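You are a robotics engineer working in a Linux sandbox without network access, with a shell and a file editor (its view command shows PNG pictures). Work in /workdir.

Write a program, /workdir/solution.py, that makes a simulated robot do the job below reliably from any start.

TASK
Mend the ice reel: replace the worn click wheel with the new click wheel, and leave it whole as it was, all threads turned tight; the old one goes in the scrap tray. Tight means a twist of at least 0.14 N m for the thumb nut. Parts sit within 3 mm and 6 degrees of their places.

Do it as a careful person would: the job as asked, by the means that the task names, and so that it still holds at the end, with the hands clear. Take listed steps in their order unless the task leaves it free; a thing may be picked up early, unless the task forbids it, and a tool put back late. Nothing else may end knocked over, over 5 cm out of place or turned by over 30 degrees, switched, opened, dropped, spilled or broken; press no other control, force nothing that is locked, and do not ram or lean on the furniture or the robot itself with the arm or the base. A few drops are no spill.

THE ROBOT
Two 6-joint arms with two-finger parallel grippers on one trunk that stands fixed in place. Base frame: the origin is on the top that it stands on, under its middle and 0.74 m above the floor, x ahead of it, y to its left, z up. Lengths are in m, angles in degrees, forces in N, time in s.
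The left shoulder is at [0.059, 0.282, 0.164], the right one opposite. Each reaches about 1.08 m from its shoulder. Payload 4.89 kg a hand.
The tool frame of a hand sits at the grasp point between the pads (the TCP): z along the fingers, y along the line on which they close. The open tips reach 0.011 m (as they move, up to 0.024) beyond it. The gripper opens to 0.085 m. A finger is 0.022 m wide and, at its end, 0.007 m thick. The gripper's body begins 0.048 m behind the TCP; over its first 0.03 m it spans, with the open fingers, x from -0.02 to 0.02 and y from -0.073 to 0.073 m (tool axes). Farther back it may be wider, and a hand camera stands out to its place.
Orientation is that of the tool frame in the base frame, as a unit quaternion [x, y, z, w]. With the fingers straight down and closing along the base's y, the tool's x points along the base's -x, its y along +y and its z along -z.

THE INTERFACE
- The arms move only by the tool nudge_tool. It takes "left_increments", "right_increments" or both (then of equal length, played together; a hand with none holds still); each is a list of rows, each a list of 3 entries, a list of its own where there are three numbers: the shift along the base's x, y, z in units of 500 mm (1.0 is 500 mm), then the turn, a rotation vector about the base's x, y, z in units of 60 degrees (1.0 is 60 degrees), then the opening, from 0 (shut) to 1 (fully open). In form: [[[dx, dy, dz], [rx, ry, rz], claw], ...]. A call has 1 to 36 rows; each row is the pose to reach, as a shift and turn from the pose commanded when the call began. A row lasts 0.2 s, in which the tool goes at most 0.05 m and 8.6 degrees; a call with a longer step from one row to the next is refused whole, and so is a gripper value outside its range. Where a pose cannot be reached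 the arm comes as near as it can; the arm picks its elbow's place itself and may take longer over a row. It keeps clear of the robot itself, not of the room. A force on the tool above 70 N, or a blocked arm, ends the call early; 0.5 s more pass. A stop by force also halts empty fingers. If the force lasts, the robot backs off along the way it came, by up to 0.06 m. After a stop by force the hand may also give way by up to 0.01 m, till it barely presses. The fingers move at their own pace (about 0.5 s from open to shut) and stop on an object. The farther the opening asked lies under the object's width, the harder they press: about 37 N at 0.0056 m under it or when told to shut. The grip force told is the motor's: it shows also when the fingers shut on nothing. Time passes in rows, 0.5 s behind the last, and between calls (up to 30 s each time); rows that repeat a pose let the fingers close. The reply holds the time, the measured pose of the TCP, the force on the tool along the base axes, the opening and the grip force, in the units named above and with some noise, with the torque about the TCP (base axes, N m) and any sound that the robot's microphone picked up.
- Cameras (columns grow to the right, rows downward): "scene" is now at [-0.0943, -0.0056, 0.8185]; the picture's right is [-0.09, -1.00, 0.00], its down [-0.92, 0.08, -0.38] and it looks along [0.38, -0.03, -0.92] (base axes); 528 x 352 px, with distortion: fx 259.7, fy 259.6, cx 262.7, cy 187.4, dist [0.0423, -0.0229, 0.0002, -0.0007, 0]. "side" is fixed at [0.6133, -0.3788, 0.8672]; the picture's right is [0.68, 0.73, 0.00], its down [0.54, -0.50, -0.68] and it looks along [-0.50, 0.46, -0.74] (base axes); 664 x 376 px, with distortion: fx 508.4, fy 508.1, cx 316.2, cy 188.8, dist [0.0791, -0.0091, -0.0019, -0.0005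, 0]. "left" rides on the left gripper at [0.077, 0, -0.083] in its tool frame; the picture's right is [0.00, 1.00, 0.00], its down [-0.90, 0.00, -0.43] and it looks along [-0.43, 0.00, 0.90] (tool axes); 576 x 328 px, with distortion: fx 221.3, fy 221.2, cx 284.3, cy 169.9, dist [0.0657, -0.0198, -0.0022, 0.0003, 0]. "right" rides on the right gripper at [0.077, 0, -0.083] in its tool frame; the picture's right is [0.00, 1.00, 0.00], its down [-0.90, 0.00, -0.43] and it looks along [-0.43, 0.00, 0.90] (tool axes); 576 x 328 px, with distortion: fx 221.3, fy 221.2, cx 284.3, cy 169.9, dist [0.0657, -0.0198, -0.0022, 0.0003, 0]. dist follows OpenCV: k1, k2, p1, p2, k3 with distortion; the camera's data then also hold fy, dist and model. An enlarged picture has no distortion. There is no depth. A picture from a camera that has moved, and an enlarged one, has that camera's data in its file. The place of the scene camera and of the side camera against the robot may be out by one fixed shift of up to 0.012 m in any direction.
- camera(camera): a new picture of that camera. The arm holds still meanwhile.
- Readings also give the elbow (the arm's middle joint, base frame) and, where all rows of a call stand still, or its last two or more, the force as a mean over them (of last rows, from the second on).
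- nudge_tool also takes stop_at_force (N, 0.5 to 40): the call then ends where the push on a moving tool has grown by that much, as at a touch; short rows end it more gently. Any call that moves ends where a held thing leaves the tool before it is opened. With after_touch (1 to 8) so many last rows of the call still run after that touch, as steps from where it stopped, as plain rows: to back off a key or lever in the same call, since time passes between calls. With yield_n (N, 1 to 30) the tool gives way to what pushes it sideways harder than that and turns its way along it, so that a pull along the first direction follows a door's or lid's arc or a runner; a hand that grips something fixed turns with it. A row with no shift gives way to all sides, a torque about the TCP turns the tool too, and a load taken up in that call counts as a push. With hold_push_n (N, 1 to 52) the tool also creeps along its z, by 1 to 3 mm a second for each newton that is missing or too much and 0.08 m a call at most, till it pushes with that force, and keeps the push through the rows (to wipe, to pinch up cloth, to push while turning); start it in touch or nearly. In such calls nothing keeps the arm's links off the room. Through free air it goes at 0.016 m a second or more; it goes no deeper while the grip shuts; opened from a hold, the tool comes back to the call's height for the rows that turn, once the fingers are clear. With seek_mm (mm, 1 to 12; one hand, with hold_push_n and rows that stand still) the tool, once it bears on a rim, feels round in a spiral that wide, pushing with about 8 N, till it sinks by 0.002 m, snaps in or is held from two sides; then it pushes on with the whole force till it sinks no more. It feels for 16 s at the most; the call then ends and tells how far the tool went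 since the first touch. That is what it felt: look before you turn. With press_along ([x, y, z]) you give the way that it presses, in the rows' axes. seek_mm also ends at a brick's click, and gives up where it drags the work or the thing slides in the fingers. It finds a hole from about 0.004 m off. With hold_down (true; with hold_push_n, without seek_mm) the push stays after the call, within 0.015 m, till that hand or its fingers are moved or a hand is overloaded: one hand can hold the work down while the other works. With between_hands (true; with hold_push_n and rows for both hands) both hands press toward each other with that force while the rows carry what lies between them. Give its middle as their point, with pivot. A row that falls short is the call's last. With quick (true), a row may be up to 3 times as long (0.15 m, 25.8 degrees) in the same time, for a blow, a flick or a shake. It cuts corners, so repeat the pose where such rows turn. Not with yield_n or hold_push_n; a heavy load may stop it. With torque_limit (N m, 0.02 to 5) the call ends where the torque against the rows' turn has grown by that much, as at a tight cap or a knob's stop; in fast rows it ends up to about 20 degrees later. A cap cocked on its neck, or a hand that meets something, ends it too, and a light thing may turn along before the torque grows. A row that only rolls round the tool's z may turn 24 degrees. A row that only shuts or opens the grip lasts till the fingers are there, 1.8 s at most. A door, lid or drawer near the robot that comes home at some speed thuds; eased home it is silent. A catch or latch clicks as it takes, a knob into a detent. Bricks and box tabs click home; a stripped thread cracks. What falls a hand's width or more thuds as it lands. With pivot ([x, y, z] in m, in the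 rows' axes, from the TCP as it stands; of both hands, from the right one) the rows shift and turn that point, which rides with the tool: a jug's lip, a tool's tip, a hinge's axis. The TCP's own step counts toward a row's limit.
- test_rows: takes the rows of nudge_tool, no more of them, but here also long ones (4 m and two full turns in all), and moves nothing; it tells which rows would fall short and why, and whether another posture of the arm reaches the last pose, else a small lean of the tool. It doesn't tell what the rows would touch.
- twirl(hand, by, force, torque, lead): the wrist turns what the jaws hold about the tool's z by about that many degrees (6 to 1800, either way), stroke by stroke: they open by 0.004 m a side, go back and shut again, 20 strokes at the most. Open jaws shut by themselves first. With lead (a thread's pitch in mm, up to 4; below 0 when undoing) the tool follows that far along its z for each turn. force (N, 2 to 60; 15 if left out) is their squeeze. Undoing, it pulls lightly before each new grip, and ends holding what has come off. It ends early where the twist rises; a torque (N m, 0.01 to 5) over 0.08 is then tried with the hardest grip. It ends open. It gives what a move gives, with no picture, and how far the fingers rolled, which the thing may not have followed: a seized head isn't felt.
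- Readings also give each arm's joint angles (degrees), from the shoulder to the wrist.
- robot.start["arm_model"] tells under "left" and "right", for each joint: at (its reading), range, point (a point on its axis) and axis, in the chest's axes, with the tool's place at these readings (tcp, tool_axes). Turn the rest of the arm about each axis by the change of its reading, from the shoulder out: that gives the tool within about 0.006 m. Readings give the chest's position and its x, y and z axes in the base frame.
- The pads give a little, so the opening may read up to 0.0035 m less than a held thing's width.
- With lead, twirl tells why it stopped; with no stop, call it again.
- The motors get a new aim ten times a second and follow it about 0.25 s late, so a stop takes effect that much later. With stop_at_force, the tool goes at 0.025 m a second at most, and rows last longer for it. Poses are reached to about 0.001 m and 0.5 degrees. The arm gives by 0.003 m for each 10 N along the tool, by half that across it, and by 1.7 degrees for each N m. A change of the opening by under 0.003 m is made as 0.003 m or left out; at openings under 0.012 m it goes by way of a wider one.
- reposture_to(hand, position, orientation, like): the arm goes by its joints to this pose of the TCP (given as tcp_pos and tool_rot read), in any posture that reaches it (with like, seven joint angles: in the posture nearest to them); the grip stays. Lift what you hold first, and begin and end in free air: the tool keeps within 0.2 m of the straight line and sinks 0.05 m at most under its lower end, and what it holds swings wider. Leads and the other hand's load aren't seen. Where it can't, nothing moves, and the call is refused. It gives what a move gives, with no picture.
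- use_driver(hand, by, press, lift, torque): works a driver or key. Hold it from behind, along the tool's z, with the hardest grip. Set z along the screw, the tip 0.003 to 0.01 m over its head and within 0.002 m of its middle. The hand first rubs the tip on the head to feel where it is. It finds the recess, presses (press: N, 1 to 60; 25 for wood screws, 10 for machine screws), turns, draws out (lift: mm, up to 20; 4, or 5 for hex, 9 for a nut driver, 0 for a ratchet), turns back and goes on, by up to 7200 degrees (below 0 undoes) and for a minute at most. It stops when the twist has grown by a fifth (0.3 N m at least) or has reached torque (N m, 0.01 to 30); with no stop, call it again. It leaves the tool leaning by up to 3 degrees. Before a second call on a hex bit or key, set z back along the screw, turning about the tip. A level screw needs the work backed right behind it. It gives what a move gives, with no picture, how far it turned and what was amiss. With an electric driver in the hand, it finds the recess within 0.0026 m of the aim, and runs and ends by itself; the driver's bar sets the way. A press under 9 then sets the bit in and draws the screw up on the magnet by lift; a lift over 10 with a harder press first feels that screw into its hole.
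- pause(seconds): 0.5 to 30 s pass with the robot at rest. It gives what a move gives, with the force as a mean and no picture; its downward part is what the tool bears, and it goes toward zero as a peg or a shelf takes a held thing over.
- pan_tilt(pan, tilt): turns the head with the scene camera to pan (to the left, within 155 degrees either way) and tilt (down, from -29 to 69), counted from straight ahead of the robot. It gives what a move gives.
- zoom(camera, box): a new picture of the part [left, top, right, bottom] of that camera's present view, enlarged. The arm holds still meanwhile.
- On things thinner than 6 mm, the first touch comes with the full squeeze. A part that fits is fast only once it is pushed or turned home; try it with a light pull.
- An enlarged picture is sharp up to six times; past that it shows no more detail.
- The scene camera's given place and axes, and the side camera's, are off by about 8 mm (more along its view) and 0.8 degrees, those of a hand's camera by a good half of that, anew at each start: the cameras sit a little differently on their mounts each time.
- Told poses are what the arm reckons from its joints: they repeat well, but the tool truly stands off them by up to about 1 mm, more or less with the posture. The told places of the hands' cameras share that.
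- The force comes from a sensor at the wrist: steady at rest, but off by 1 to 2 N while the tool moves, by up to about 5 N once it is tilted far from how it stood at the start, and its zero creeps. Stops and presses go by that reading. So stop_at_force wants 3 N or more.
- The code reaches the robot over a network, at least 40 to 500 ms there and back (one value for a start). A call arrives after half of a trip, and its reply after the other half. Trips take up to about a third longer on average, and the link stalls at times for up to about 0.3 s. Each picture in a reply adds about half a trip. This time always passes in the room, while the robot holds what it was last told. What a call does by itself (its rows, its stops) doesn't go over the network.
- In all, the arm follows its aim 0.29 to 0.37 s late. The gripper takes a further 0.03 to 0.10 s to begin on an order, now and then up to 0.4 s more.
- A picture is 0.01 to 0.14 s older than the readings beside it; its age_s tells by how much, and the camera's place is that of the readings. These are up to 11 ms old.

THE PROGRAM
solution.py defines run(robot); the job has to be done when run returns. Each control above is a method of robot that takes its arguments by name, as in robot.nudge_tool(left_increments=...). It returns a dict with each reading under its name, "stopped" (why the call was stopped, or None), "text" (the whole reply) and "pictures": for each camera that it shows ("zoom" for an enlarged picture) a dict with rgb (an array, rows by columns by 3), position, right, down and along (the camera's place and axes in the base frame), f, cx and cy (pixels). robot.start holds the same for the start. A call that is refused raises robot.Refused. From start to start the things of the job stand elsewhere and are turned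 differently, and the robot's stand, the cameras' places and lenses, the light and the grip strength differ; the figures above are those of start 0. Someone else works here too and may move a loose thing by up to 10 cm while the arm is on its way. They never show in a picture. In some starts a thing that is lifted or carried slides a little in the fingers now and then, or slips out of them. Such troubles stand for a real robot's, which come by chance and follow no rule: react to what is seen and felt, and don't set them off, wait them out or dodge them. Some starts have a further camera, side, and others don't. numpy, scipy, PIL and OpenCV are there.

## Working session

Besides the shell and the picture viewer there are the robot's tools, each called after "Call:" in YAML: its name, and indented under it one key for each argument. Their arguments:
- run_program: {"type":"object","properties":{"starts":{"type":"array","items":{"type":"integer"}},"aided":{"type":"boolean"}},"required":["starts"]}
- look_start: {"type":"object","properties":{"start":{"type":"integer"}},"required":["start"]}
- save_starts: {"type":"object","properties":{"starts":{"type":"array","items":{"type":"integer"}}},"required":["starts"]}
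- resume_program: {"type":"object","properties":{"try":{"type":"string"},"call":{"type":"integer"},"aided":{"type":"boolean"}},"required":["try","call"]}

Start 0 reads:
clock: 0.0
left_tcp_pos: [0.4849, 0.2826, 0.3506]
left_tool_rot: [0.0, 1.0, 0.0, 0.0]
left_ft_force: [0.0, 0.0, 0.0]
left_torque: [0.0, 0.0, 0.0]
left_grip_width: 0.0851
left_finger_force: 0.1
left_joint angles: [0.4, -8.9, 0.0, 97.6, 88.7, 90.0, 0.4]
left_elbow: [-0.0061, 0.414, 0.5841]
right_tcp_pos: [0.6318, -0.1874, 0.2886]
right_tool_rot: [0.001, 1.0, 0.0, 0.0]
right_ft_force: [0.0, 0.0, 0.0]
right_torque: [0.0, 0.0, 0.0]
right_grip_width: 0.0851
right_finger_force: 0.0
right_joint angles: [9.6, 15.4, 0.0, 80.9, 96.3, 90.0, 9.7]
right_elbow: [0.1699, -0.3941, 0.5741]
chest position: [0.0, 0.0, 0.164]
chest axes: [[1.0, -0.0004, 0.0], [0.0004, 1.0, 0.0], [0.0, 0.0, 1.0]]
head pan, tilt: [-4.9, 67.6]
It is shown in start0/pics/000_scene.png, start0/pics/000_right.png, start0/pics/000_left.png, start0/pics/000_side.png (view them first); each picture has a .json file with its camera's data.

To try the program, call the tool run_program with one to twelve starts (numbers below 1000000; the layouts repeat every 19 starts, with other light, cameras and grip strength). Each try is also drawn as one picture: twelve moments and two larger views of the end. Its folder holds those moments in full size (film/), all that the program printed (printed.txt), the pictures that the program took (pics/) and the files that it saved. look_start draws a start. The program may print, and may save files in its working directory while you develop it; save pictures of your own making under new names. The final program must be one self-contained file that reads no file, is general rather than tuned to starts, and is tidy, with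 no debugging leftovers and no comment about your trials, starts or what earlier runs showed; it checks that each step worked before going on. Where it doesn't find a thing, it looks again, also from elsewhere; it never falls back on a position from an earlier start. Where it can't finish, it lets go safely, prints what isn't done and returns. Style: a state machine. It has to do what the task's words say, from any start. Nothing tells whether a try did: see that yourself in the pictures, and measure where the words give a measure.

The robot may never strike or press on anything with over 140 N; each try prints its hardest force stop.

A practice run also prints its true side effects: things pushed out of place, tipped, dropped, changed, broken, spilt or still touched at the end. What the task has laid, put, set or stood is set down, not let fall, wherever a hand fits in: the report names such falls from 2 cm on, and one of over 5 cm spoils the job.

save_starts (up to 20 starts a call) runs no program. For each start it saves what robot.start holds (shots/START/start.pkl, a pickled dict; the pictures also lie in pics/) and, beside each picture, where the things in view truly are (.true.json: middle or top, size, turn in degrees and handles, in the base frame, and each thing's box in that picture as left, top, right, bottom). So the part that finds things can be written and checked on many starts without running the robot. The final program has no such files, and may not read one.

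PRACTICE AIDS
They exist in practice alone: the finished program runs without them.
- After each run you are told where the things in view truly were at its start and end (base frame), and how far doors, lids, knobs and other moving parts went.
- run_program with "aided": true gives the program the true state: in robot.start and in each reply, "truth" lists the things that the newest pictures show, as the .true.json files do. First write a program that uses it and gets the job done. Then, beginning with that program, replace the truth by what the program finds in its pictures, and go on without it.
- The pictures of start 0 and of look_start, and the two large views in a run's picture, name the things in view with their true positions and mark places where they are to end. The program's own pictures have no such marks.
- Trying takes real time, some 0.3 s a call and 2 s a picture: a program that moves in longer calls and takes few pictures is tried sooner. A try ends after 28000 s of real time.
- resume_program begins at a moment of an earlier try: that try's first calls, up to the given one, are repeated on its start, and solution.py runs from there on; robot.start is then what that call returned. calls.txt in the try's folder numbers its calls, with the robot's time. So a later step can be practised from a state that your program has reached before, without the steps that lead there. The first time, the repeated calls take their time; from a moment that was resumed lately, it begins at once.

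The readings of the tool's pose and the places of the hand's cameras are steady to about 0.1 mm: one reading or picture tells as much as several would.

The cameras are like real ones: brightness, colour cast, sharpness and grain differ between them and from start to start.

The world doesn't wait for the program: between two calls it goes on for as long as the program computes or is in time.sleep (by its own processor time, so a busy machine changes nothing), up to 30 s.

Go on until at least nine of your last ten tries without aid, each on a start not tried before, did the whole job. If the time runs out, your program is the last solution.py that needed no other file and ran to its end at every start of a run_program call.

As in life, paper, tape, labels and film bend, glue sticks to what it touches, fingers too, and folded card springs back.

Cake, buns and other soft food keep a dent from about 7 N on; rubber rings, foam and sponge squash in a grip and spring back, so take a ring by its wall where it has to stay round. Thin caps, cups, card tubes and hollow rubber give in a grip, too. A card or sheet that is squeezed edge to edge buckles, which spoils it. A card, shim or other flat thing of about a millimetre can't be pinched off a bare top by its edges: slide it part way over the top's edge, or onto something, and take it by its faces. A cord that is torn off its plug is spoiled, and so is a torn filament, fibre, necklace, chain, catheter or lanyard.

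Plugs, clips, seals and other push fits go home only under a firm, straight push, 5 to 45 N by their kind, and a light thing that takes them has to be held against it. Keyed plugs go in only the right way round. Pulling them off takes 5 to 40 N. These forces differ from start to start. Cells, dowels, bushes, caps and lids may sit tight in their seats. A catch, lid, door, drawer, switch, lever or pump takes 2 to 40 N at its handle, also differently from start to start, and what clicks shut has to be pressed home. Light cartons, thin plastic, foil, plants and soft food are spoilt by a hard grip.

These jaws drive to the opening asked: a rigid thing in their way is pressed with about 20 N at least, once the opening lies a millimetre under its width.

```bash
cd /workdir; ls -laR . | head -50; nproc; free -g; python3 -c "import sys, numpy, scipy, cv2; print(sys.version, numpy.__version__, scipy.__version__, cv2.__version__)"; for f in start0/pics/*.json; do echo $f; cat $f; echo; done
```

```text
.:
total 16
drwxr-xr-x  4 agent agent 4096 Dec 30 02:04 .
drwxr-xr-x 22 root  root  4096 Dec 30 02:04 ..
drwxr-xr-x  2 agent agent 4096 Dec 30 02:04 pics
drwxr-xr-x  3 agent agent 4096 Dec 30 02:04 start0

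./pics:
total 8
drwxr-xr-x 2 agent agent 4096 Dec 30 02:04 .
drwxr-xr-x 4 agent agent 4096 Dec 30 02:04 ..

./start0:
total 12
drwxr-xr-x 3 agent agent 4096 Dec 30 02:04 .
drwxr-xr-x 4 agent agent 4096 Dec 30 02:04 ..
drwxr-xr-x 2 agent agent 4096 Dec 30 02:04 pics

./start0/pics:
total 1124
drwxr-xr-x 2 agent agent   4096 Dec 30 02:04 .
drwxr-xr-x 3 agent agent   4096 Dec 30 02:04 ..
-rw-r--r-- 1 agent agent    275 Jan  1  1970 000_left.json
-rw-r--r-- 1 agent agent 238388 Jan  1  1970 000_left.png
-rw-r--r-- 1 agent agent    274 Jan  1  1970 000_right.json
-rw-r--r-- 1 agent agent 216183 Jan  1  1970 000_right.png
-rw-r--r-- 1 agent agent    280 Jan  1  1970 000_scene.json
-rw-r--r-- 1 agent agent 286699 Jan  1  1970 000_scene.png
-rw-r--r-- 1 agent agent    278 Jan  1  1970 000_side.json
-rw-r--r-- 1 agent agent 378731 Jan  1  1970 000_side.png
2
               total        used        free      shared  buff/cache   available
Mem:               3           0           3           0           0           3
Swap:              0           0           0
3.13.15 (main, Aug  5 2026, 12:25:43) [GCC 15.3.0] 2.3.5 1.16.1 4.12.0
start0/pics/000_left.json
{"position": [0.4072, 0.282, 0.4341], "right": [-0.0004, 1.0, -0.0019], "down": [0.9029, 0.0011, 0.4299], "along": [0.4299, -0.0015, -0.9029], "f": 221.3, "cx": 284.3, "cy": 169.9, "fy": 221.2, "dist": [0.0657, -0.0198, -0.0022, 0.0003, 0], "model": "radial", "age_s": 0.023}
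start0/pics/000_right.json
{"position": [0.5549, -0.1866, 0.3712], "right": [0.0014, 1.0, -0.0027], "down": [0.9024, -0.0, 0.4309], "along": [0.4309, -0.0031, -0.9024], "f": 221.3, "cx": 284.3, "cy": 169.9, "fy": 221.2, "dist": [0.0657, -0.0198, -0.0022, 0.0003, 0], "model": "radial", "age_s": 0.032}
start0/pics/000_scene.json
{"position": [-0.0943, -0.0056, 0.8185], "right": [-0.0857, -0.9963, 0.0], "down": [-0.9214, 0.0793, -0.3805], "along": [0.3791, -0.0326, -0.9248], "f": 259.7, "cx": 262.7, "cy": 187.4, "fy": 259.6, "dist": [0.0423, -0.0229, 0.0002, -0.0007, 0], "model": "radial", "age_s": 0.025}
start0/pics/000_side.json
{"position": [0.6133, -0.3788, 0.8672], "right": [0.6814, 0.7319, 0.0], "down": [0.5388, -0.5016, -0.6768], "along": [-0.4954, 0.4612, -0.7361], "f": 508.4, "cx": 316.2, "cy": 188.8, "fy": 508.1, "dist": [0.0791, -0.0091, -0.0019, -0.0005, 0], "model": "radial", "age_s": 0.022}
```

View /workdir/start0/pics/000_scene.png

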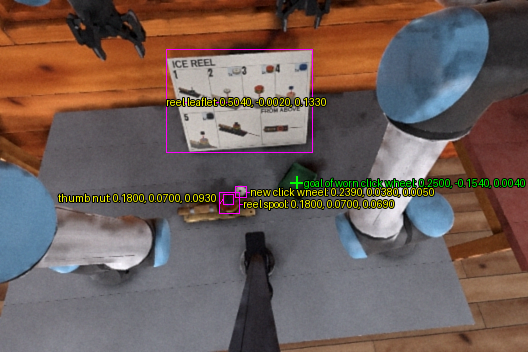

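View /workdir/start0/pics/000_right.png

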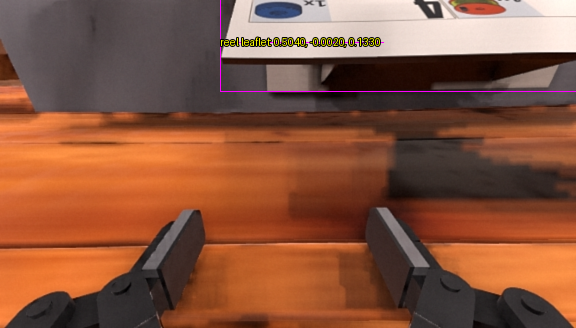

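View /workdir/start0/pics/000_left.png

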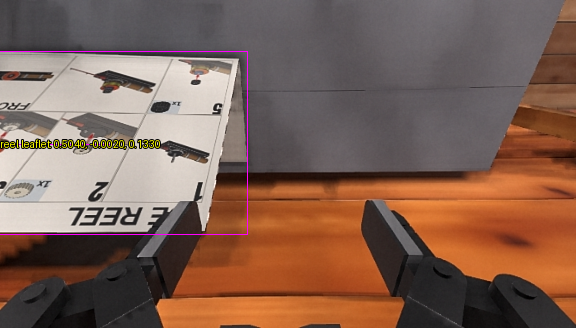

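View /workdir/start0/pics/000_side.png

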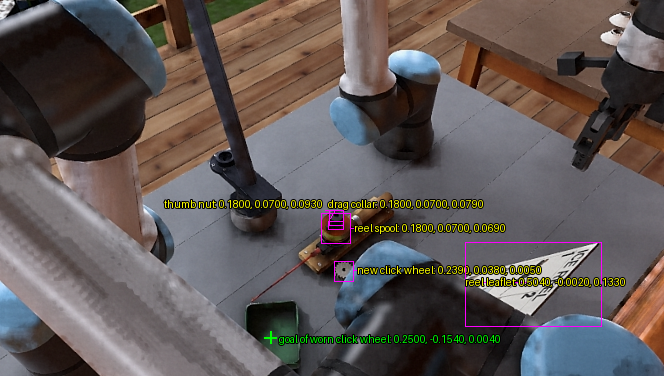

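Call:
save_starts:
  starts: [0,1,2,3,4,5,6,7,8,9,10,11,12,13,14,15,16,17,18]

```text
shots/0: start.pkl, pics/000_scene.true.json, pics/000_right.true.json, pics/000_left.true.json, pics/000_side.true.json
shots/1: start.pkl, pics/000_scene.true.json, pics/000_right.true.json, pics/000_left.true.json, pics/000_side.true.json
shots/2: start.pkl, pics/000_scene.true.json, pics/000_right.true.json, pics/000_left.true.json, pics/000_side.true.json
shots/3: start.pkl, pics/000_scene.true.json, pics/000_right.true.json, pics/000_left.true.json, pics/000_side.true.json
shots/4: start.pkl, pics/000_scene.true.json, pics/000_right.true.json, pics/000_left.true.json, pics/000_side.true.json
shots/5: start.pkl, pics/000_scene.true.json, pics/000_right.true.json, pics/000_left.true.json, pics/000_side.true.json
shots/6: start.pkl, pics/000_scene.true.json, pics/000_right.true.json, pics/000_left.true.json, pics/000_side.true.json
shots/7: start.pkl, pics/000_scene.true.json, pics/000_right.true.json, pics/000_left.true.json, pics/000_side.true.json
shots/8: start.pkl, pics/000_scene.true.json, pics/000_right.true.json, pics/000_left.true.json, pics/000_side.true.json
shots/9: start.pkl, pics/000_scene.true.json, pics/000_right.true.json, pics/000_left.true.json, pics/000_side.true.json
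shots/10: start.pkl, pics/000_scene.true.json, pics/000_right.true.json, pics/000_left.true.json, pics/000_side.true.json
shots/11: start.pkl, pics/000_scene.true.json, pics/000_right.true.json, pics/000_left.true.json, pics/000_side.true.json
shots/12: start.pkl, pics/000_scene.true.json, pics/000_right.true.json, pics/000_left.true.json, pics/000_side.true.json
shots/13: start.pkl, pics/000_scene.true.json, pics/000_right.true.json, pics/000_left.true.json, pics/000_side.true.json
shots/14: start.pkl, pics/000_scene.true.json, pics/000_right.true.json, pics/000_left.true.json, pics/000_side.true.json
shots/15: start.pkl, pics/000_scene.true.json, pics/000_right.true.json, pics/000_left.true.json, pics/000_side.true.json
shots/16: start.pkl, pics/000_scene.true.json, pics/000_right.true.json, pics/000_left.true.json, pics/000_side.true.json
shots/17: start.pkl, pics/000_scene.true.json, pics/000_right.true.json, pics/000_left.true.json, pics/000_side.true.json
shots/18: start.pkl, pics/000_scene.true.json, pics/000_right.true.json, pics/000_left.true.json, pics/000_side.true.json
```

```bash
cd /workdir; ls -R shots/0 shots/1; for f in shots/0/pics/*.true.json; do echo $f; cat $f; echo; done; python3 -c "
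import pickle
d=pickle.load(open('shots/0/start.pkl','rb'))
for k,v in d.items():
    if k=='pictures':
        for c,p in v.items(): print(c,{kk:(vv.shape if hasattr(vv,'shape') else vv) for kk,vv in p.items()})
    else: print(k,':',v)
"
```

```text
shots/0:
pics
start.pkl

shots/0/pics:
000_left.json
000_left.png
000_left.true.json
000_right.json
000_right.png
000_right.true.json
000_scene.json
000_scene.png
000_scene.true.json
000_side.json
000_side.png
000_side.true.json

shots/1:
pics
start.pkl

shots/1/pics:
000_left.json
000_left.png
000_left.true.json
000_right.json
000_right.png
000_right.true.json
000_scene.json
000_scene.png
000_scene.true.json
000_side.json
000_side.png
000_side.true.json
shots/0/pics/000_left.true.json
{"time_s": 0.0, "things": [{"name": "new click wheel", "centre": [0.239, 0.038, 0.005], "size": [0.038, 0.038, 0.01], "yaw": -116.0, "tilt": 0, "foot_top_z": [0.0, 0.01]}, {"name": "reel spool", "centre": [0.18, 0.07, 0.069], "size": [0.058, 0.057, 0.034], "yaw": -90.0, "tilt": 0, "foot_top_z": [0.052, 0.086]}, {"name": "drag collar", "centre": [0.18, 0.07, 0.079], "size": [0.028, 0.027, 0.01], "yaw": -90.0, "tilt": 0, "foot_top_z": [0.074, 0.084]}, {"name": "thumb nut", "centre": [0.18, 0.07, 0.093], "size": [0.028, 0.027, 0.016], "yaw": -90.0, "tilt": 0, "foot_top_z": [0.085, 0.101]}, {"name": "scrap tray", "top": [0.25, -0.154, 0.004], "size": [0.11, 0.084], "yaw": -38.0}, {"name": "reel leaflet", "centre": [0.504, -0.002, 0.133], "size": [0.42, 0.193, 0.265], "yaw": -91.0, "tilt": 0, "foot_top_z": [0.0, 0.265], "box": [-23, 51, 247, 234]}]}
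shots/0/pics/000_right.true.json
{"time_s": 0.0, "things": [{"name": "new click wheel", "centre": [0.239, 0.038, 0.005], "size": [0.038, 0.038, 0.01], "yaw": -116.0, "tilt": 0, "foot_top_z": [0.0, 0.01]}, {"name": "reel spool", "centre": [0.18, 0.07, 0.069], "size": [0.058, 0.057, 0.034], "yaw": -90.0, "tilt": 0, "foot_top_z": [0.052, 0.086]}, {"name": "drag collar", "centre": [0.18, 0.07, 0.079], "size": [0.028, 0.027, 0.01], "yaw": -90.0, "tilt": 0, "foot_top_z": [0.074, 0.084]}, {"name": "thumb nut", "centre": [0.18, 0.07, 0.093], "size": [0.028, 0.027, 0.016], "yaw": -90.0, "tilt": 0, "foot_top_z": [0.085, 0.101]}, {"name": "scrap tray", "top": [0.25, -0.154, 0.004], "size": [0.11, 0.084], "yaw": -38.0}, {"name": "reel leaflet", "centre": [0.504, -0.002, 0.133], "size": [0.42, 0.193, 0.265], "yaw": -91.0, "tilt": 0, "foot_top_z": [0.0, 0.265], "box": [220, -5, 592, 91]}]}
shots/0/pics/000_scene.true.json
{"time_s": 0.0, "things": [{"name": "new click wheel", "centre": [0.239, 0.038, 0.005], "size": [0.038, 0.038, 0.01], "yaw": -116.0, "tilt": 0, "foot_top_z": [0.0, 0.01], "box": [235, 186, 246, 197]}, {"name": "reel spool", "centre": [0.18, 0.07, 0.069], "size": [0.058, 0.057, 0.034], "yaw": -90.0, "tilt": 0, "foot_top_z": [0.052, 0.086], "box": [219, 192, 239, 213]}, {"name": "drag collar", "centre": [0.18, 0.07, 0.079], "size": [0.028, 0.027, 0.01], "yaw": -90.0, "tilt": 0, "foot_top_z": [0.074, 0.084]}, {"name": "thumb nut", "centre": [0.18, 0.07, 0.093], "size": [0.028, 0.027, 0.016], "yaw": -90.0, "tilt": 0, "foot_top_z": [0.085, 0.101], "box": [223, 194, 233, 204]}, {"name": "scrap tray", "top": [0.25, -0.154, 0.004], "size": [0.11, 0.084], "yaw": -38.0}, {"name": "reel leaflet", "centre": [0.504, -0.002, 0.133], "size": [0.42, 0.193, 0.265], "yaw": -91.0, "tilt":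 0, "foot_top_z": [0.0, 0.265], "box": [166, 49, 312, 152]}]}
shots/0/pics/000_side.true.json
{"time_s": 0.0, "things": [{"name": "new click wheel", "centre": [0.239, 0.038, 0.005], "size": [0.038, 0.038, 0.01], "yaw": -116.0, "tilt": 0, "foot_top_z": [0.0, 0.01], "box": [334, 261, 353, 281]}, {"name": "reel spool", "centre": [0.18, 0.07, 0.069], "size": [0.058, 0.057, 0.034], "yaw": -90.0, "tilt": 0, "foot_top_z": [0.052, 0.086], "box": [321, 213, 350, 243]}, {"name": "drag collar", "centre": [0.18, 0.07, 0.079], "size": [0.028, 0.027, 0.01], "yaw": -90.0, "tilt": 0, "foot_top_z": [0.074, 0.084], "box": [328, 221, 343, 229]}, {"name": "thumb nut", "centre": [0.18, 0.07, 0.093], "size": [0.028, 0.027, 0.016], "yaw": -90.0, "tilt": 0, "foot_top_z": [0.085, 0.101], "box": [329, 210, 343, 225]}, {"name": "scrap tray", "top": [0.25, -0.154, 0.004], "size": [0.11, 0.084], "yaw": -38.0}, {"name": "reel leaflet", "centre": [0.504, -0.002, 0.133], "size": [0.42, 0.193, 0.265], "yaw": -91.0, "tilt": 0, "foot_top_z": [0.0, 0.265], "box": [465, 242, 601, 326]}]}
stopped : None
text : clock: 0.0
left_tcp_pos: [0.4849, 0.2826, 0.3506]
left_tool_rot: [0.0, 1.0, 0.0, 0.0]
left_ft_force: [0.0, 0.0, 0.0]
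left_torque: [0.0, 0.0, 0.0]
left_grip_width: 0.0851
left_finger_force: 0.1
left_joint angles: [0.4, -8.9, 0.0, 97.6, 88.7, 90.0, 0.4]
left_elbow: [-0.0061, 0.414, 0.5841]
right_tcp_pos: [0.6318, -0.1874, 0.2886]
right_tool_rot: [0.001, 1.0, 0.0, 0.0]
right_ft_force: [0.0, 0.0, 0.0]
right_torque: [0.0, 0.0, 0.0]
right_grip_width: 0.0851
right_finger_force: 0.0
right_joint angles: [9.6, 15.4, 0.0, 80.9, 96.3, 90.0, 9.7]
right_elbow: [0.1699, -0.3941, 0.5741]
chest position: [0.0, 0.0, 0.164]
chest axes: [[1.0, -0.0004, 0.0], [0.0004, 1.0, 0.0], [0.0, 0.0, 1.0]]
head pan, tilt: [-4.9, 67.6]
clock : 0.0
left_tcp_pos : [0.4849, 0.2826, 0.3506]
left_tool_rot : [0.0, 1.0, 0.0, 0.0]
left_ft_force : [0.0, 0.0, 0.0]
left_torque : [0.0, 0.0, 0.0]
left_grip_width : 0.0851
left_finger_force : 0.1
left_joint angles : [0.4, -8.9, 0.0, 97.6, 88.7, 90.0, 0.4]
left_elbow : [-0.0061, 0.414, 0.5841]
right_tcp_pos : [0.6318, -0.1874, 0.2886]
right_tool_rot : [0.001, 1.0, 0.0, 0.0]
right_ft_force : [0.0, 0.0, 0.0]
right_torque : [0.0, 0.0, 0.0]
right_grip_width : 0.0851
right_finger_force : 0.0
right_joint angles : [9.6, 15.4, 0.0, 80.9, 96.3, 90.0, 9.7]
right_elbow : [0.1699, -0.3941, 0.5741]
chest position : [0.0, 0.0, 0.164]
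chest axes : [[1.0, -0.0004, 0.0], [0.0004, 1.0, 0.0], [0.0, 0.0, 1.0]]
head pan, tilt : [-4.9, 67.6]
scene {'position': (3,), 'right': (3,), 'down': (3,), 'along': (3,), 'f': 259.7, 'cx': 262.7, 'cy': 187.4, 'fy': 259.6, 'dist': (5,), 'model': 'radial', 'age_s': 0.025, 'rgb': (352, 528, 3)}
right {'position': (3,), 'right': (3,), 'down': (3,), 'along': (3,), 'f': 221.3, 'cx': 284.3, 'cy': 169.9, 'fy': 221.2, 'dist': (5,), 'model': 'radial', 'age_s': 0.032, 'rgb': (328, 576, 3)}
left {'position': (3,), 'right': (3,), 'down': (3,), 'along': (3,), 'f': 221.3, 'cx': 284.3, 'cy': 169.9, 'fy': 221.2, 'dist': (5,), 'model': 'radial', 'age_s': 0.023, 'rgb': (328, 576, 3)}
side {'position': (3,), 'right': (3,), 'down': (3,), 'along': (3,), 'f': 508.4, 'cx': 316.2, 'cy': 188.8, 'fy': 508.1, 'dist': (5,), 'model': 'radial', 'age_s': 0.022, 'rgb': (376, 664, 3)}
arm_model : {'left': {'at': [0.44, -8.94, 0.0, 97.63, 88.68, 90.02, 0.45], 'range': [[-170.0, 170.0], [-95.0, 112.0], [0.0, 0.0], [2.0, 164.0], [-66.0, 273.0], [-170.0, 170.0], [-175.0, 175.0]], 'point': [[0.06, 0.42, 0.0], [0.0589, 0.282, 0.0], [0.0589, 0.282, 0.0], [-0.0061, 0.4135, 0.4199], [0.3858, 0.4105, 0.4288], [0.3848, 0.2835, 0.4288], [0.4848, 0.2828, 0.3288]], 'axis': [[0.0, 0.0, -1.0], [0.0077, 1.0, 0.0], [0.0, 0.0, 0.0], [0.0077, 1.0, 0.0], [-0.0077, -1.0, 0.0], [1.0, -0.0077, -0.0003], [0.0003, -0.0003, 1.0]], 'slides': [False, False, False, False, False, False, False], 'tcp': [0.4848, 0.2828, 0.1867], 'tool_axes': [[-1.0, -0.0002, 0.0003], [-0.0002, 1.0, 0.0003], [-0.0003, 0.0003, -1.0]]}, 'right': {'at': [9.64, 15.45, 0.0, 80.85, 96.32, 90.05, 9.71], 'range': [[-170.0, 170.0], [-95.0, 112.0], [0.0, 0.0], [2.0, 164.0], [-66.0, 273.0], [-170.0, 170.0], [-175.0, 175.0]], 'point': [[0.06, -0.42, 0.0], [0.0369, -0.2839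, 0.0], [0.0369, -0.2839, 0.0], [0.1704, -0.3941, 0.4097], [0.5545, -0.3289, 0.3667], [0.5333, -0.2037, 0.3667], [0.6319, -0.187, 0.2667]], 'axis': [[0.0, 0.0, 1.0], [-0.1674, 0.9859, 0.0], [0.0, 0.0, 0.0], [-0.1674, 0.9859, 0.0], [0.1674, -0.9859, 0.0], [-0.9859, -0.1674, -0.0003], [0.0004, -0.0007, -1.0]], 'slides': [False, False, False, False, False, False, False], 'tcp': [0.632, -0.1871, 0.1247], 'tool_axes': [[-1.0, 0.0013, -0.0004], [0.0013, 1.0, -0.0007], [0.0004, -0.0007, -1.0]]}}
```

```bash
cd /workdir; python3 -c "
import pickle,json,os
for s in range(19):
    d=pickle.load(open(f'shots/{s}/start.pkl','rb'))
    t=json.load(open(f'shots/{s}/pics/000_scene.true.json'))
    print('---',s,list(d['pictures']),d['left_tcp_pos'],d['right_tcp_pos'],d['head pan, tilt'],d['pictures']['scene']['position'],d['chest position'])
    for th in t['things']:
        print('   ',th['name'],th.get('centre',th.get('top')),th['size'],th['yaw'],th.get('foot_top_z'))
"
python3 -c "
import cv2,numpy as np
ims=[cv2.imread(f'/workdir/shots/{s}/pics/000_scene.png') for s in range(19)]
print([i.shape for i in ims])
ims=[cv2.resize(i,(528,352)) for i in ims]
ims.append(ims[0]*0)
for k in range(2):
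    sub=ims[k*10:k*10+10]+[ims[0]*0]*2
    m=np.vstack([np.hstack(sub[r*3:r*3+3]) for r in range(4)])
    cv2.imwrite(f'/tmp/m{k}.png',m)
"
```

```text
--- 0 ['scene', 'right', 'left', 'side'] [0.4849, 0.2826, 0.3506] [0.6318, -0.1874, 0.2886] [-4.9, 67.6] [-0.0943 -0.0056  0.8185] [0.0, 0.0, 0.164]
    new click wheel [0.239, 0.038, 0.005] [0.038, 0.038, 0.01] -116.0 [0.0, 0.01]
    reel spool [0.18, 0.07, 0.069] [0.058, 0.057, 0.034] -90.0 [0.052, 0.086]
    drag collar [0.18, 0.07, 0.079] [0.028, 0.027, 0.01] -90.0 [0.074, 0.084]
    thumb nut [0.18, 0.07, 0.093] [0.028, 0.027, 0.016] -90.0 [0.085, 0.101]
    scrap tray [0.25, -0.154, 0.004] [0.11, 0.084] -38.0 None
    reel leaflet [0.504, -0.002, 0.133] [0.42, 0.193, 0.265] -91.0 [0.0, 0.265]
[(352, 528, 3), (352, 528, 3), (352, 528, 3), (352, 528, 3), (352, 528, 3), (352, 528, 3), (352, 528, 3), (352, 528, 3), (352, 528, 3), (352, 528, 3), (352, 528, 3), (352, 528, 3), (352, 528, 3), (352, 528, 3), (352, 528, 3), (352, 528, 3), (352, 528, 3), (352, 528, 3), (352, 528, 3)]Traceback (most recent call last):
  File "<string>", line 6, in <module>
    print('---',s,list(d['pictures']),d['left_tcp_pos'],d['right_tcp_pos'],d['head pan, tilt'],d['pictures']['scene']['position'],d['chest position'])
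                                                                           ~^^^^^^^^^^^^^^^^^^
KeyError: 'head pan, tilt'
```

View /tmp/m0.png

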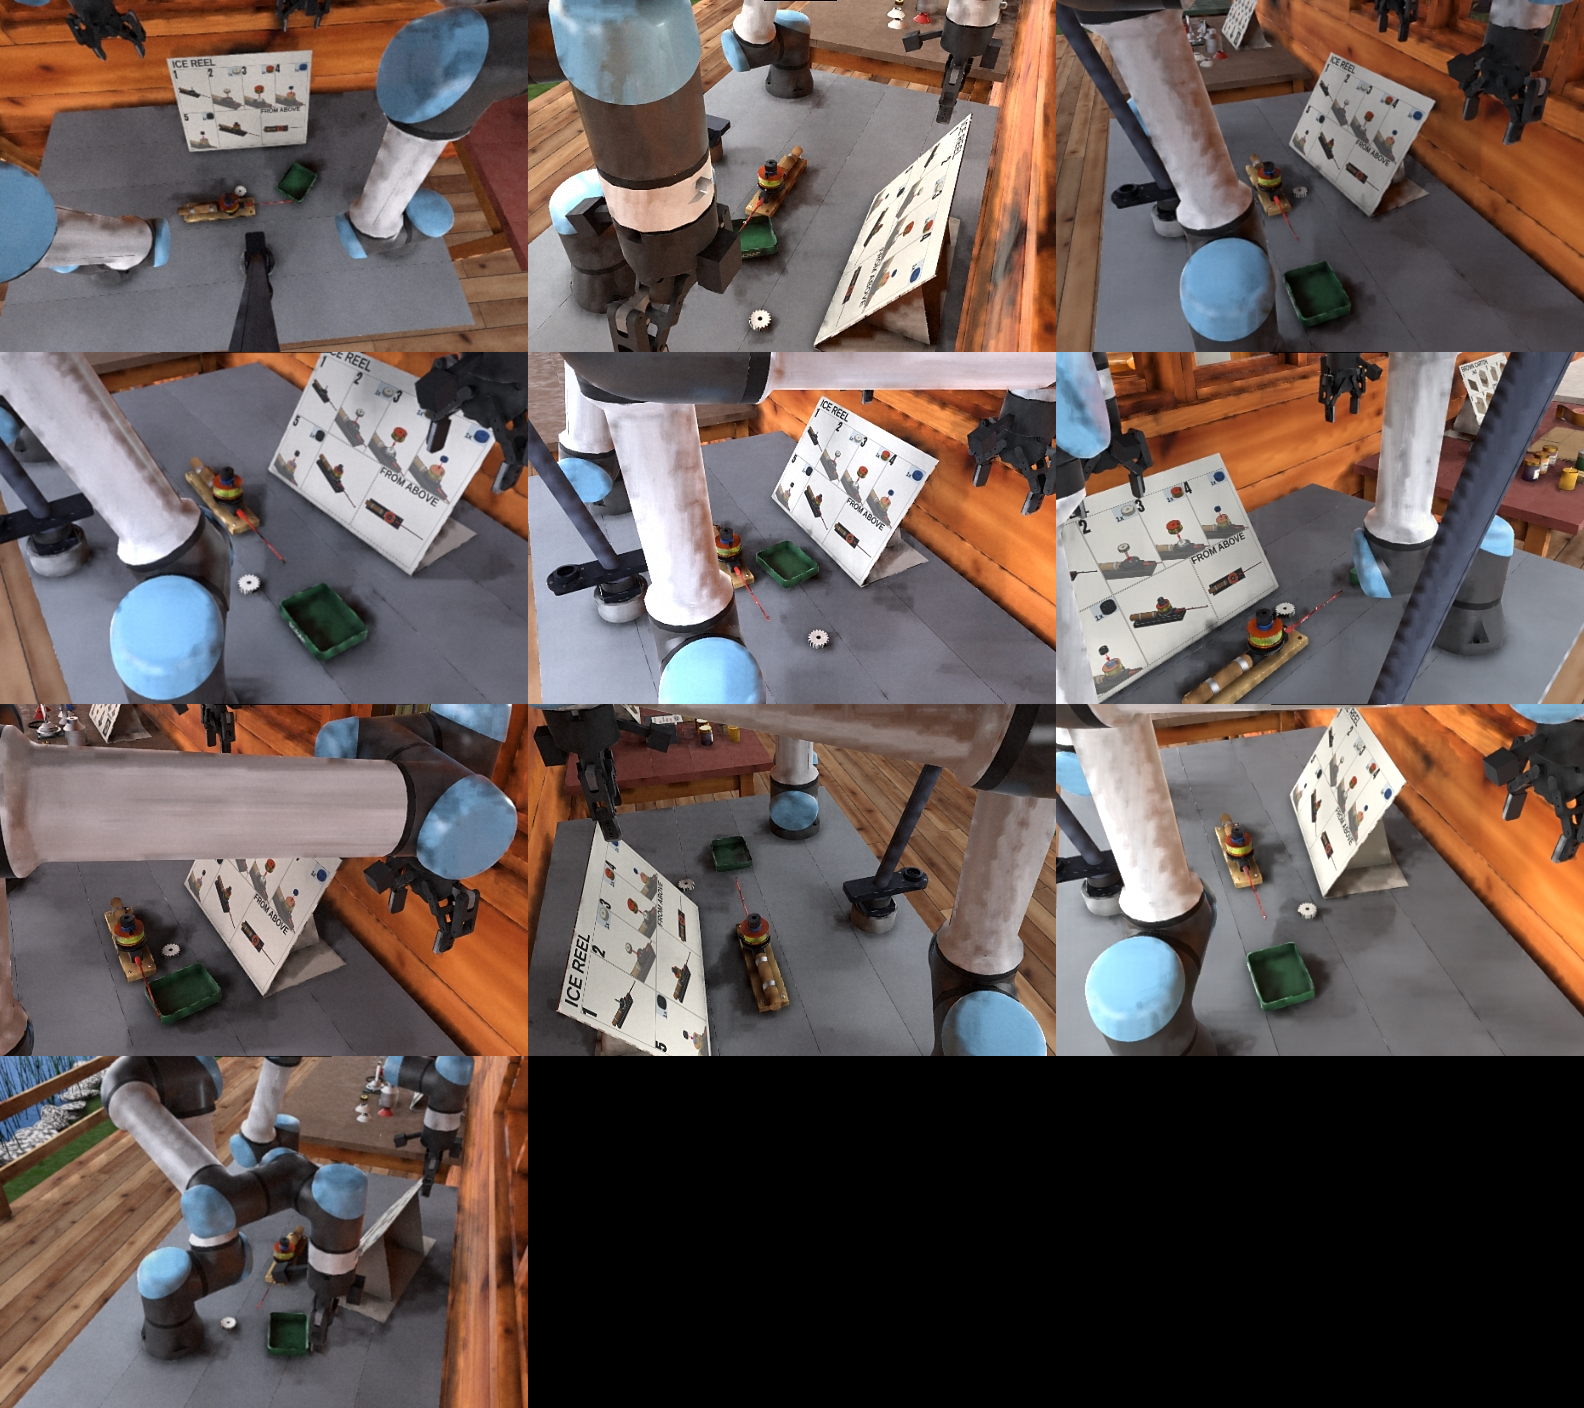

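View /tmp/m1.png

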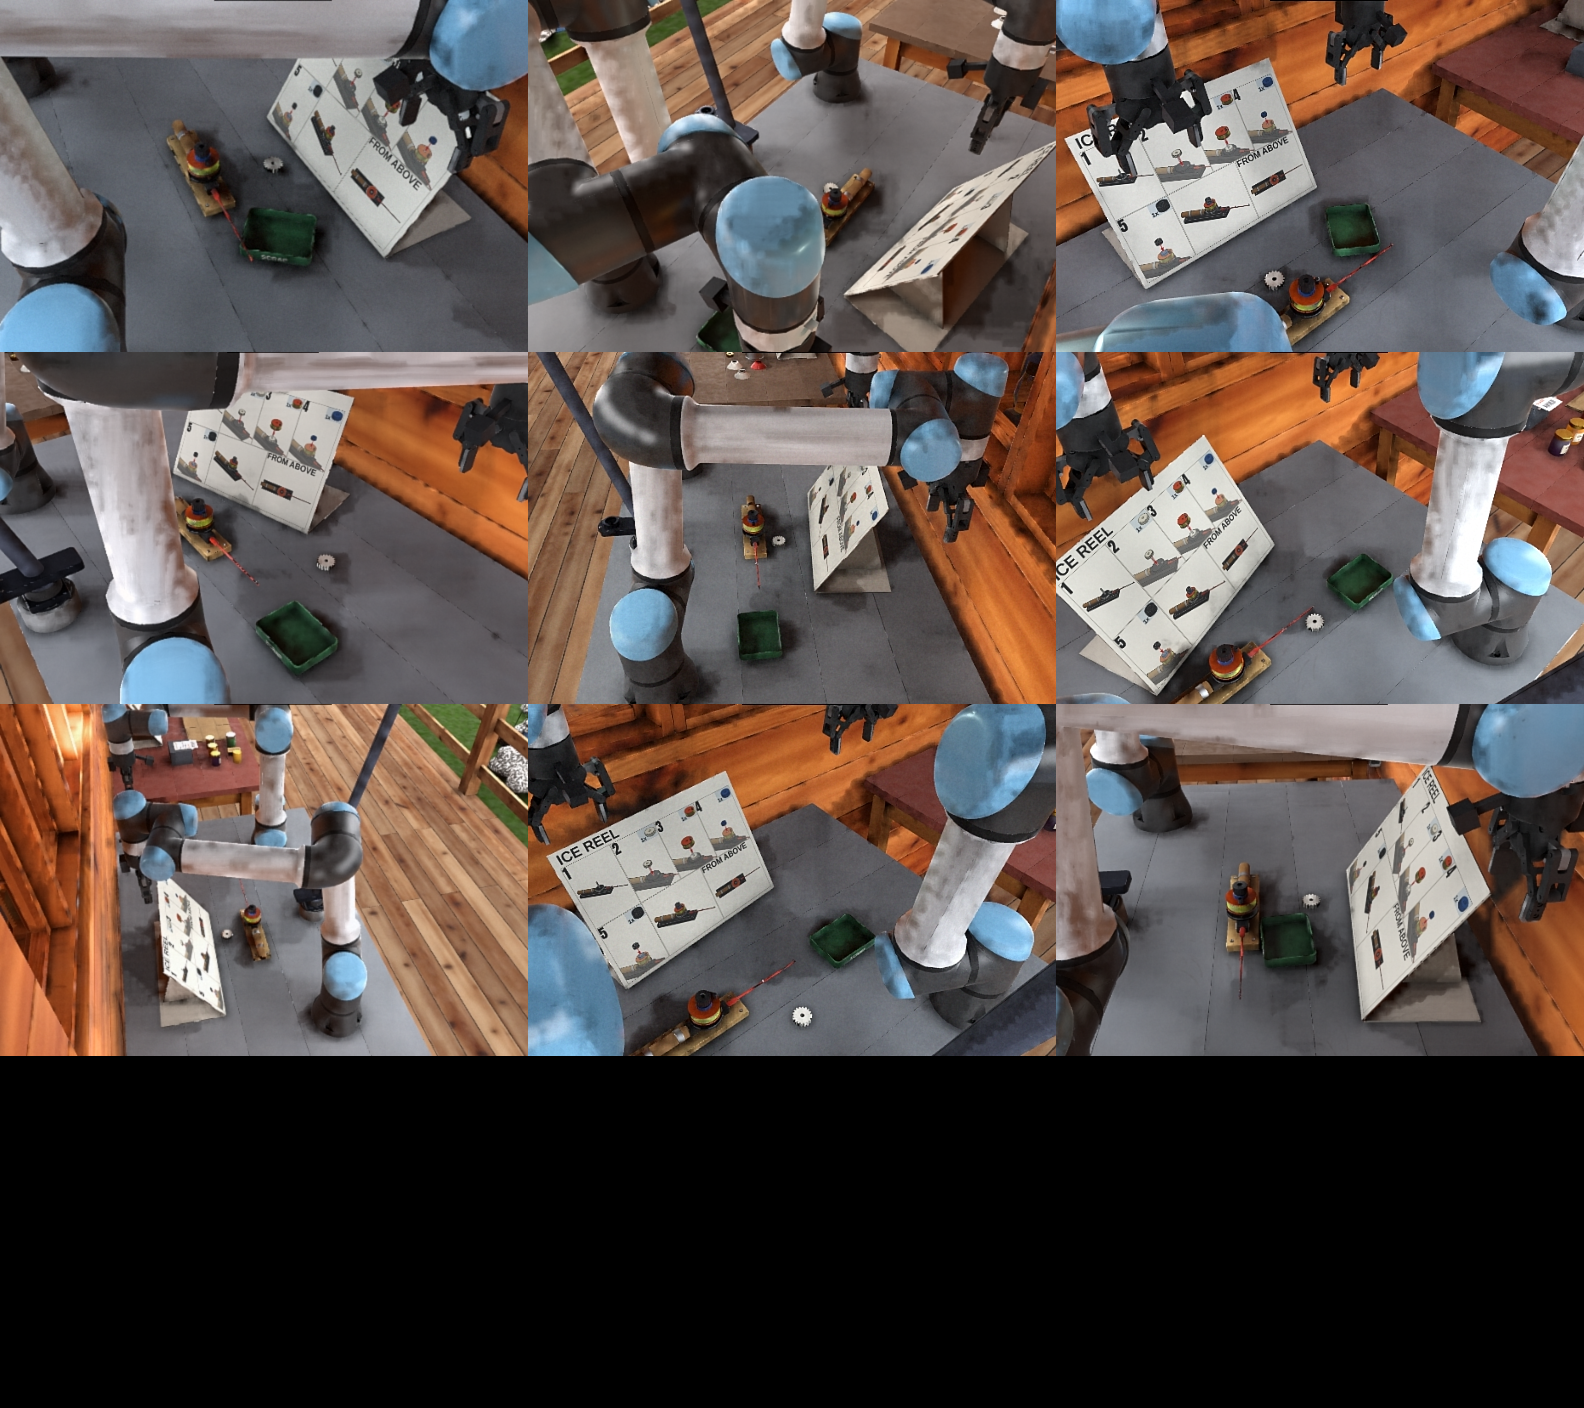

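```bash
cd /workdir; python3 -c "
import pickle,json,os
for s in range(19):
    d=pickle.load(open(f'shots/{s}/start.pkl','rb'))
    t=json.load(open(f'shots/{s}/pics/000_scene.true.json'))
    print('---',s,list(d['pictures']),d['left_tcp_pos'],d['right_tcp_pos'],d.get('head pan, tilt'),d['pictures']['scene']['position'],d['pictures']['scene']['f'],d['pictures']['left']['f'],d['pictures']['left']['rgb'].shape,d['chest position'], d['left_tool_rot'],d['right_tool_rot'])
    for th in t['things']:
        print('   ',th['name'],th.get('centre',th.get('top')),th['size'],th['yaw'],th.get('foot_top_z'))
"

```

```text
--- 0 ['scene', 'right', 'left', 'side'] [0.4849, 0.2826, 0.3506] [0.6318, -0.1874, 0.2886] [-4.9, 67.6] [-0.0943 -0.0056  0.8185] 259.7 221.3 (328, 576, 3) [0.0, 0.0, 0.164] [0.0, 1.0, 0.0, 0.0] [0.001, 1.0, 0.0, 0.0]
    new click wheel [0.239, 0.038, 0.005] [0.038, 0.038, 0.01] -116.0 [0.0, 0.01]
    reel spool [0.18, 0.07, 0.069] [0.058, 0.057, 0.034] -90.0 [0.052, 0.086]
    drag collar [0.18, 0.07, 0.079] [0.028, 0.027, 0.01] -90.0 [0.074, 0.084]
    thumb nut [0.18, 0.07, 0.093] [0.028, 0.027, 0.016] -90.0 [0.085, 0.101]
    scrap tray [0.25, -0.154, 0.004] [0.11, 0.084] -38.0 None
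    reel leaflet [0.504, -0.002, 0.133] [0.42, 0.193, 0.265] -91.0 [0.0, 0.265]
--- 1 ['scene', 'right', 'left', 'side'] [0.5588, -0.0497, 0.3107] [0.4027, -0.6253, 0.3507] None [ 0.5842 -0.8224  0.742 ] 477.4 221.3 (328, 576, 3) [-0.0001, 0.0, 0.1639] [0.0, 1.0, 0.0, 0.0] [0.0, 1.0, -0.001, 0.001]
    new click wheel [0.354, -0.392, 0.005] [0.038, 0.038, 0.01] -69.0 [0.0, 0.01]
    reel spool [0.23, -0.08, 0.069] [0.058, 0.057, 0.034] -90.0 [0.052, 0.086]
    drag collar [0.23, -0.08, 0.079] [0.028, 0.027, 0.01] -90.0 [0.074, 0.084]
    thumb nut [0.23, -0.08, 0.093] [0.028, 0.027, 0.016] -90.0 [0.085, 0.101]
    scrap tray [0.241, -0.23, 0.004] [0.11, 0.084] 37.0 None
    reel leaflet [0.551, -0.191, 0.133] [0.42, 0.193, 0.265] -89.0 [0.0, 0.265]Traceback (most recent call last):
  File "<string>", line 8, in <module>
    print('   ',th['name'],th.get('centre',th.get('top')),th['size'],th['yaw'],th.get('foot_top_z'))
                                                          ~~^^^^^^^^
KeyError: 'size'
```

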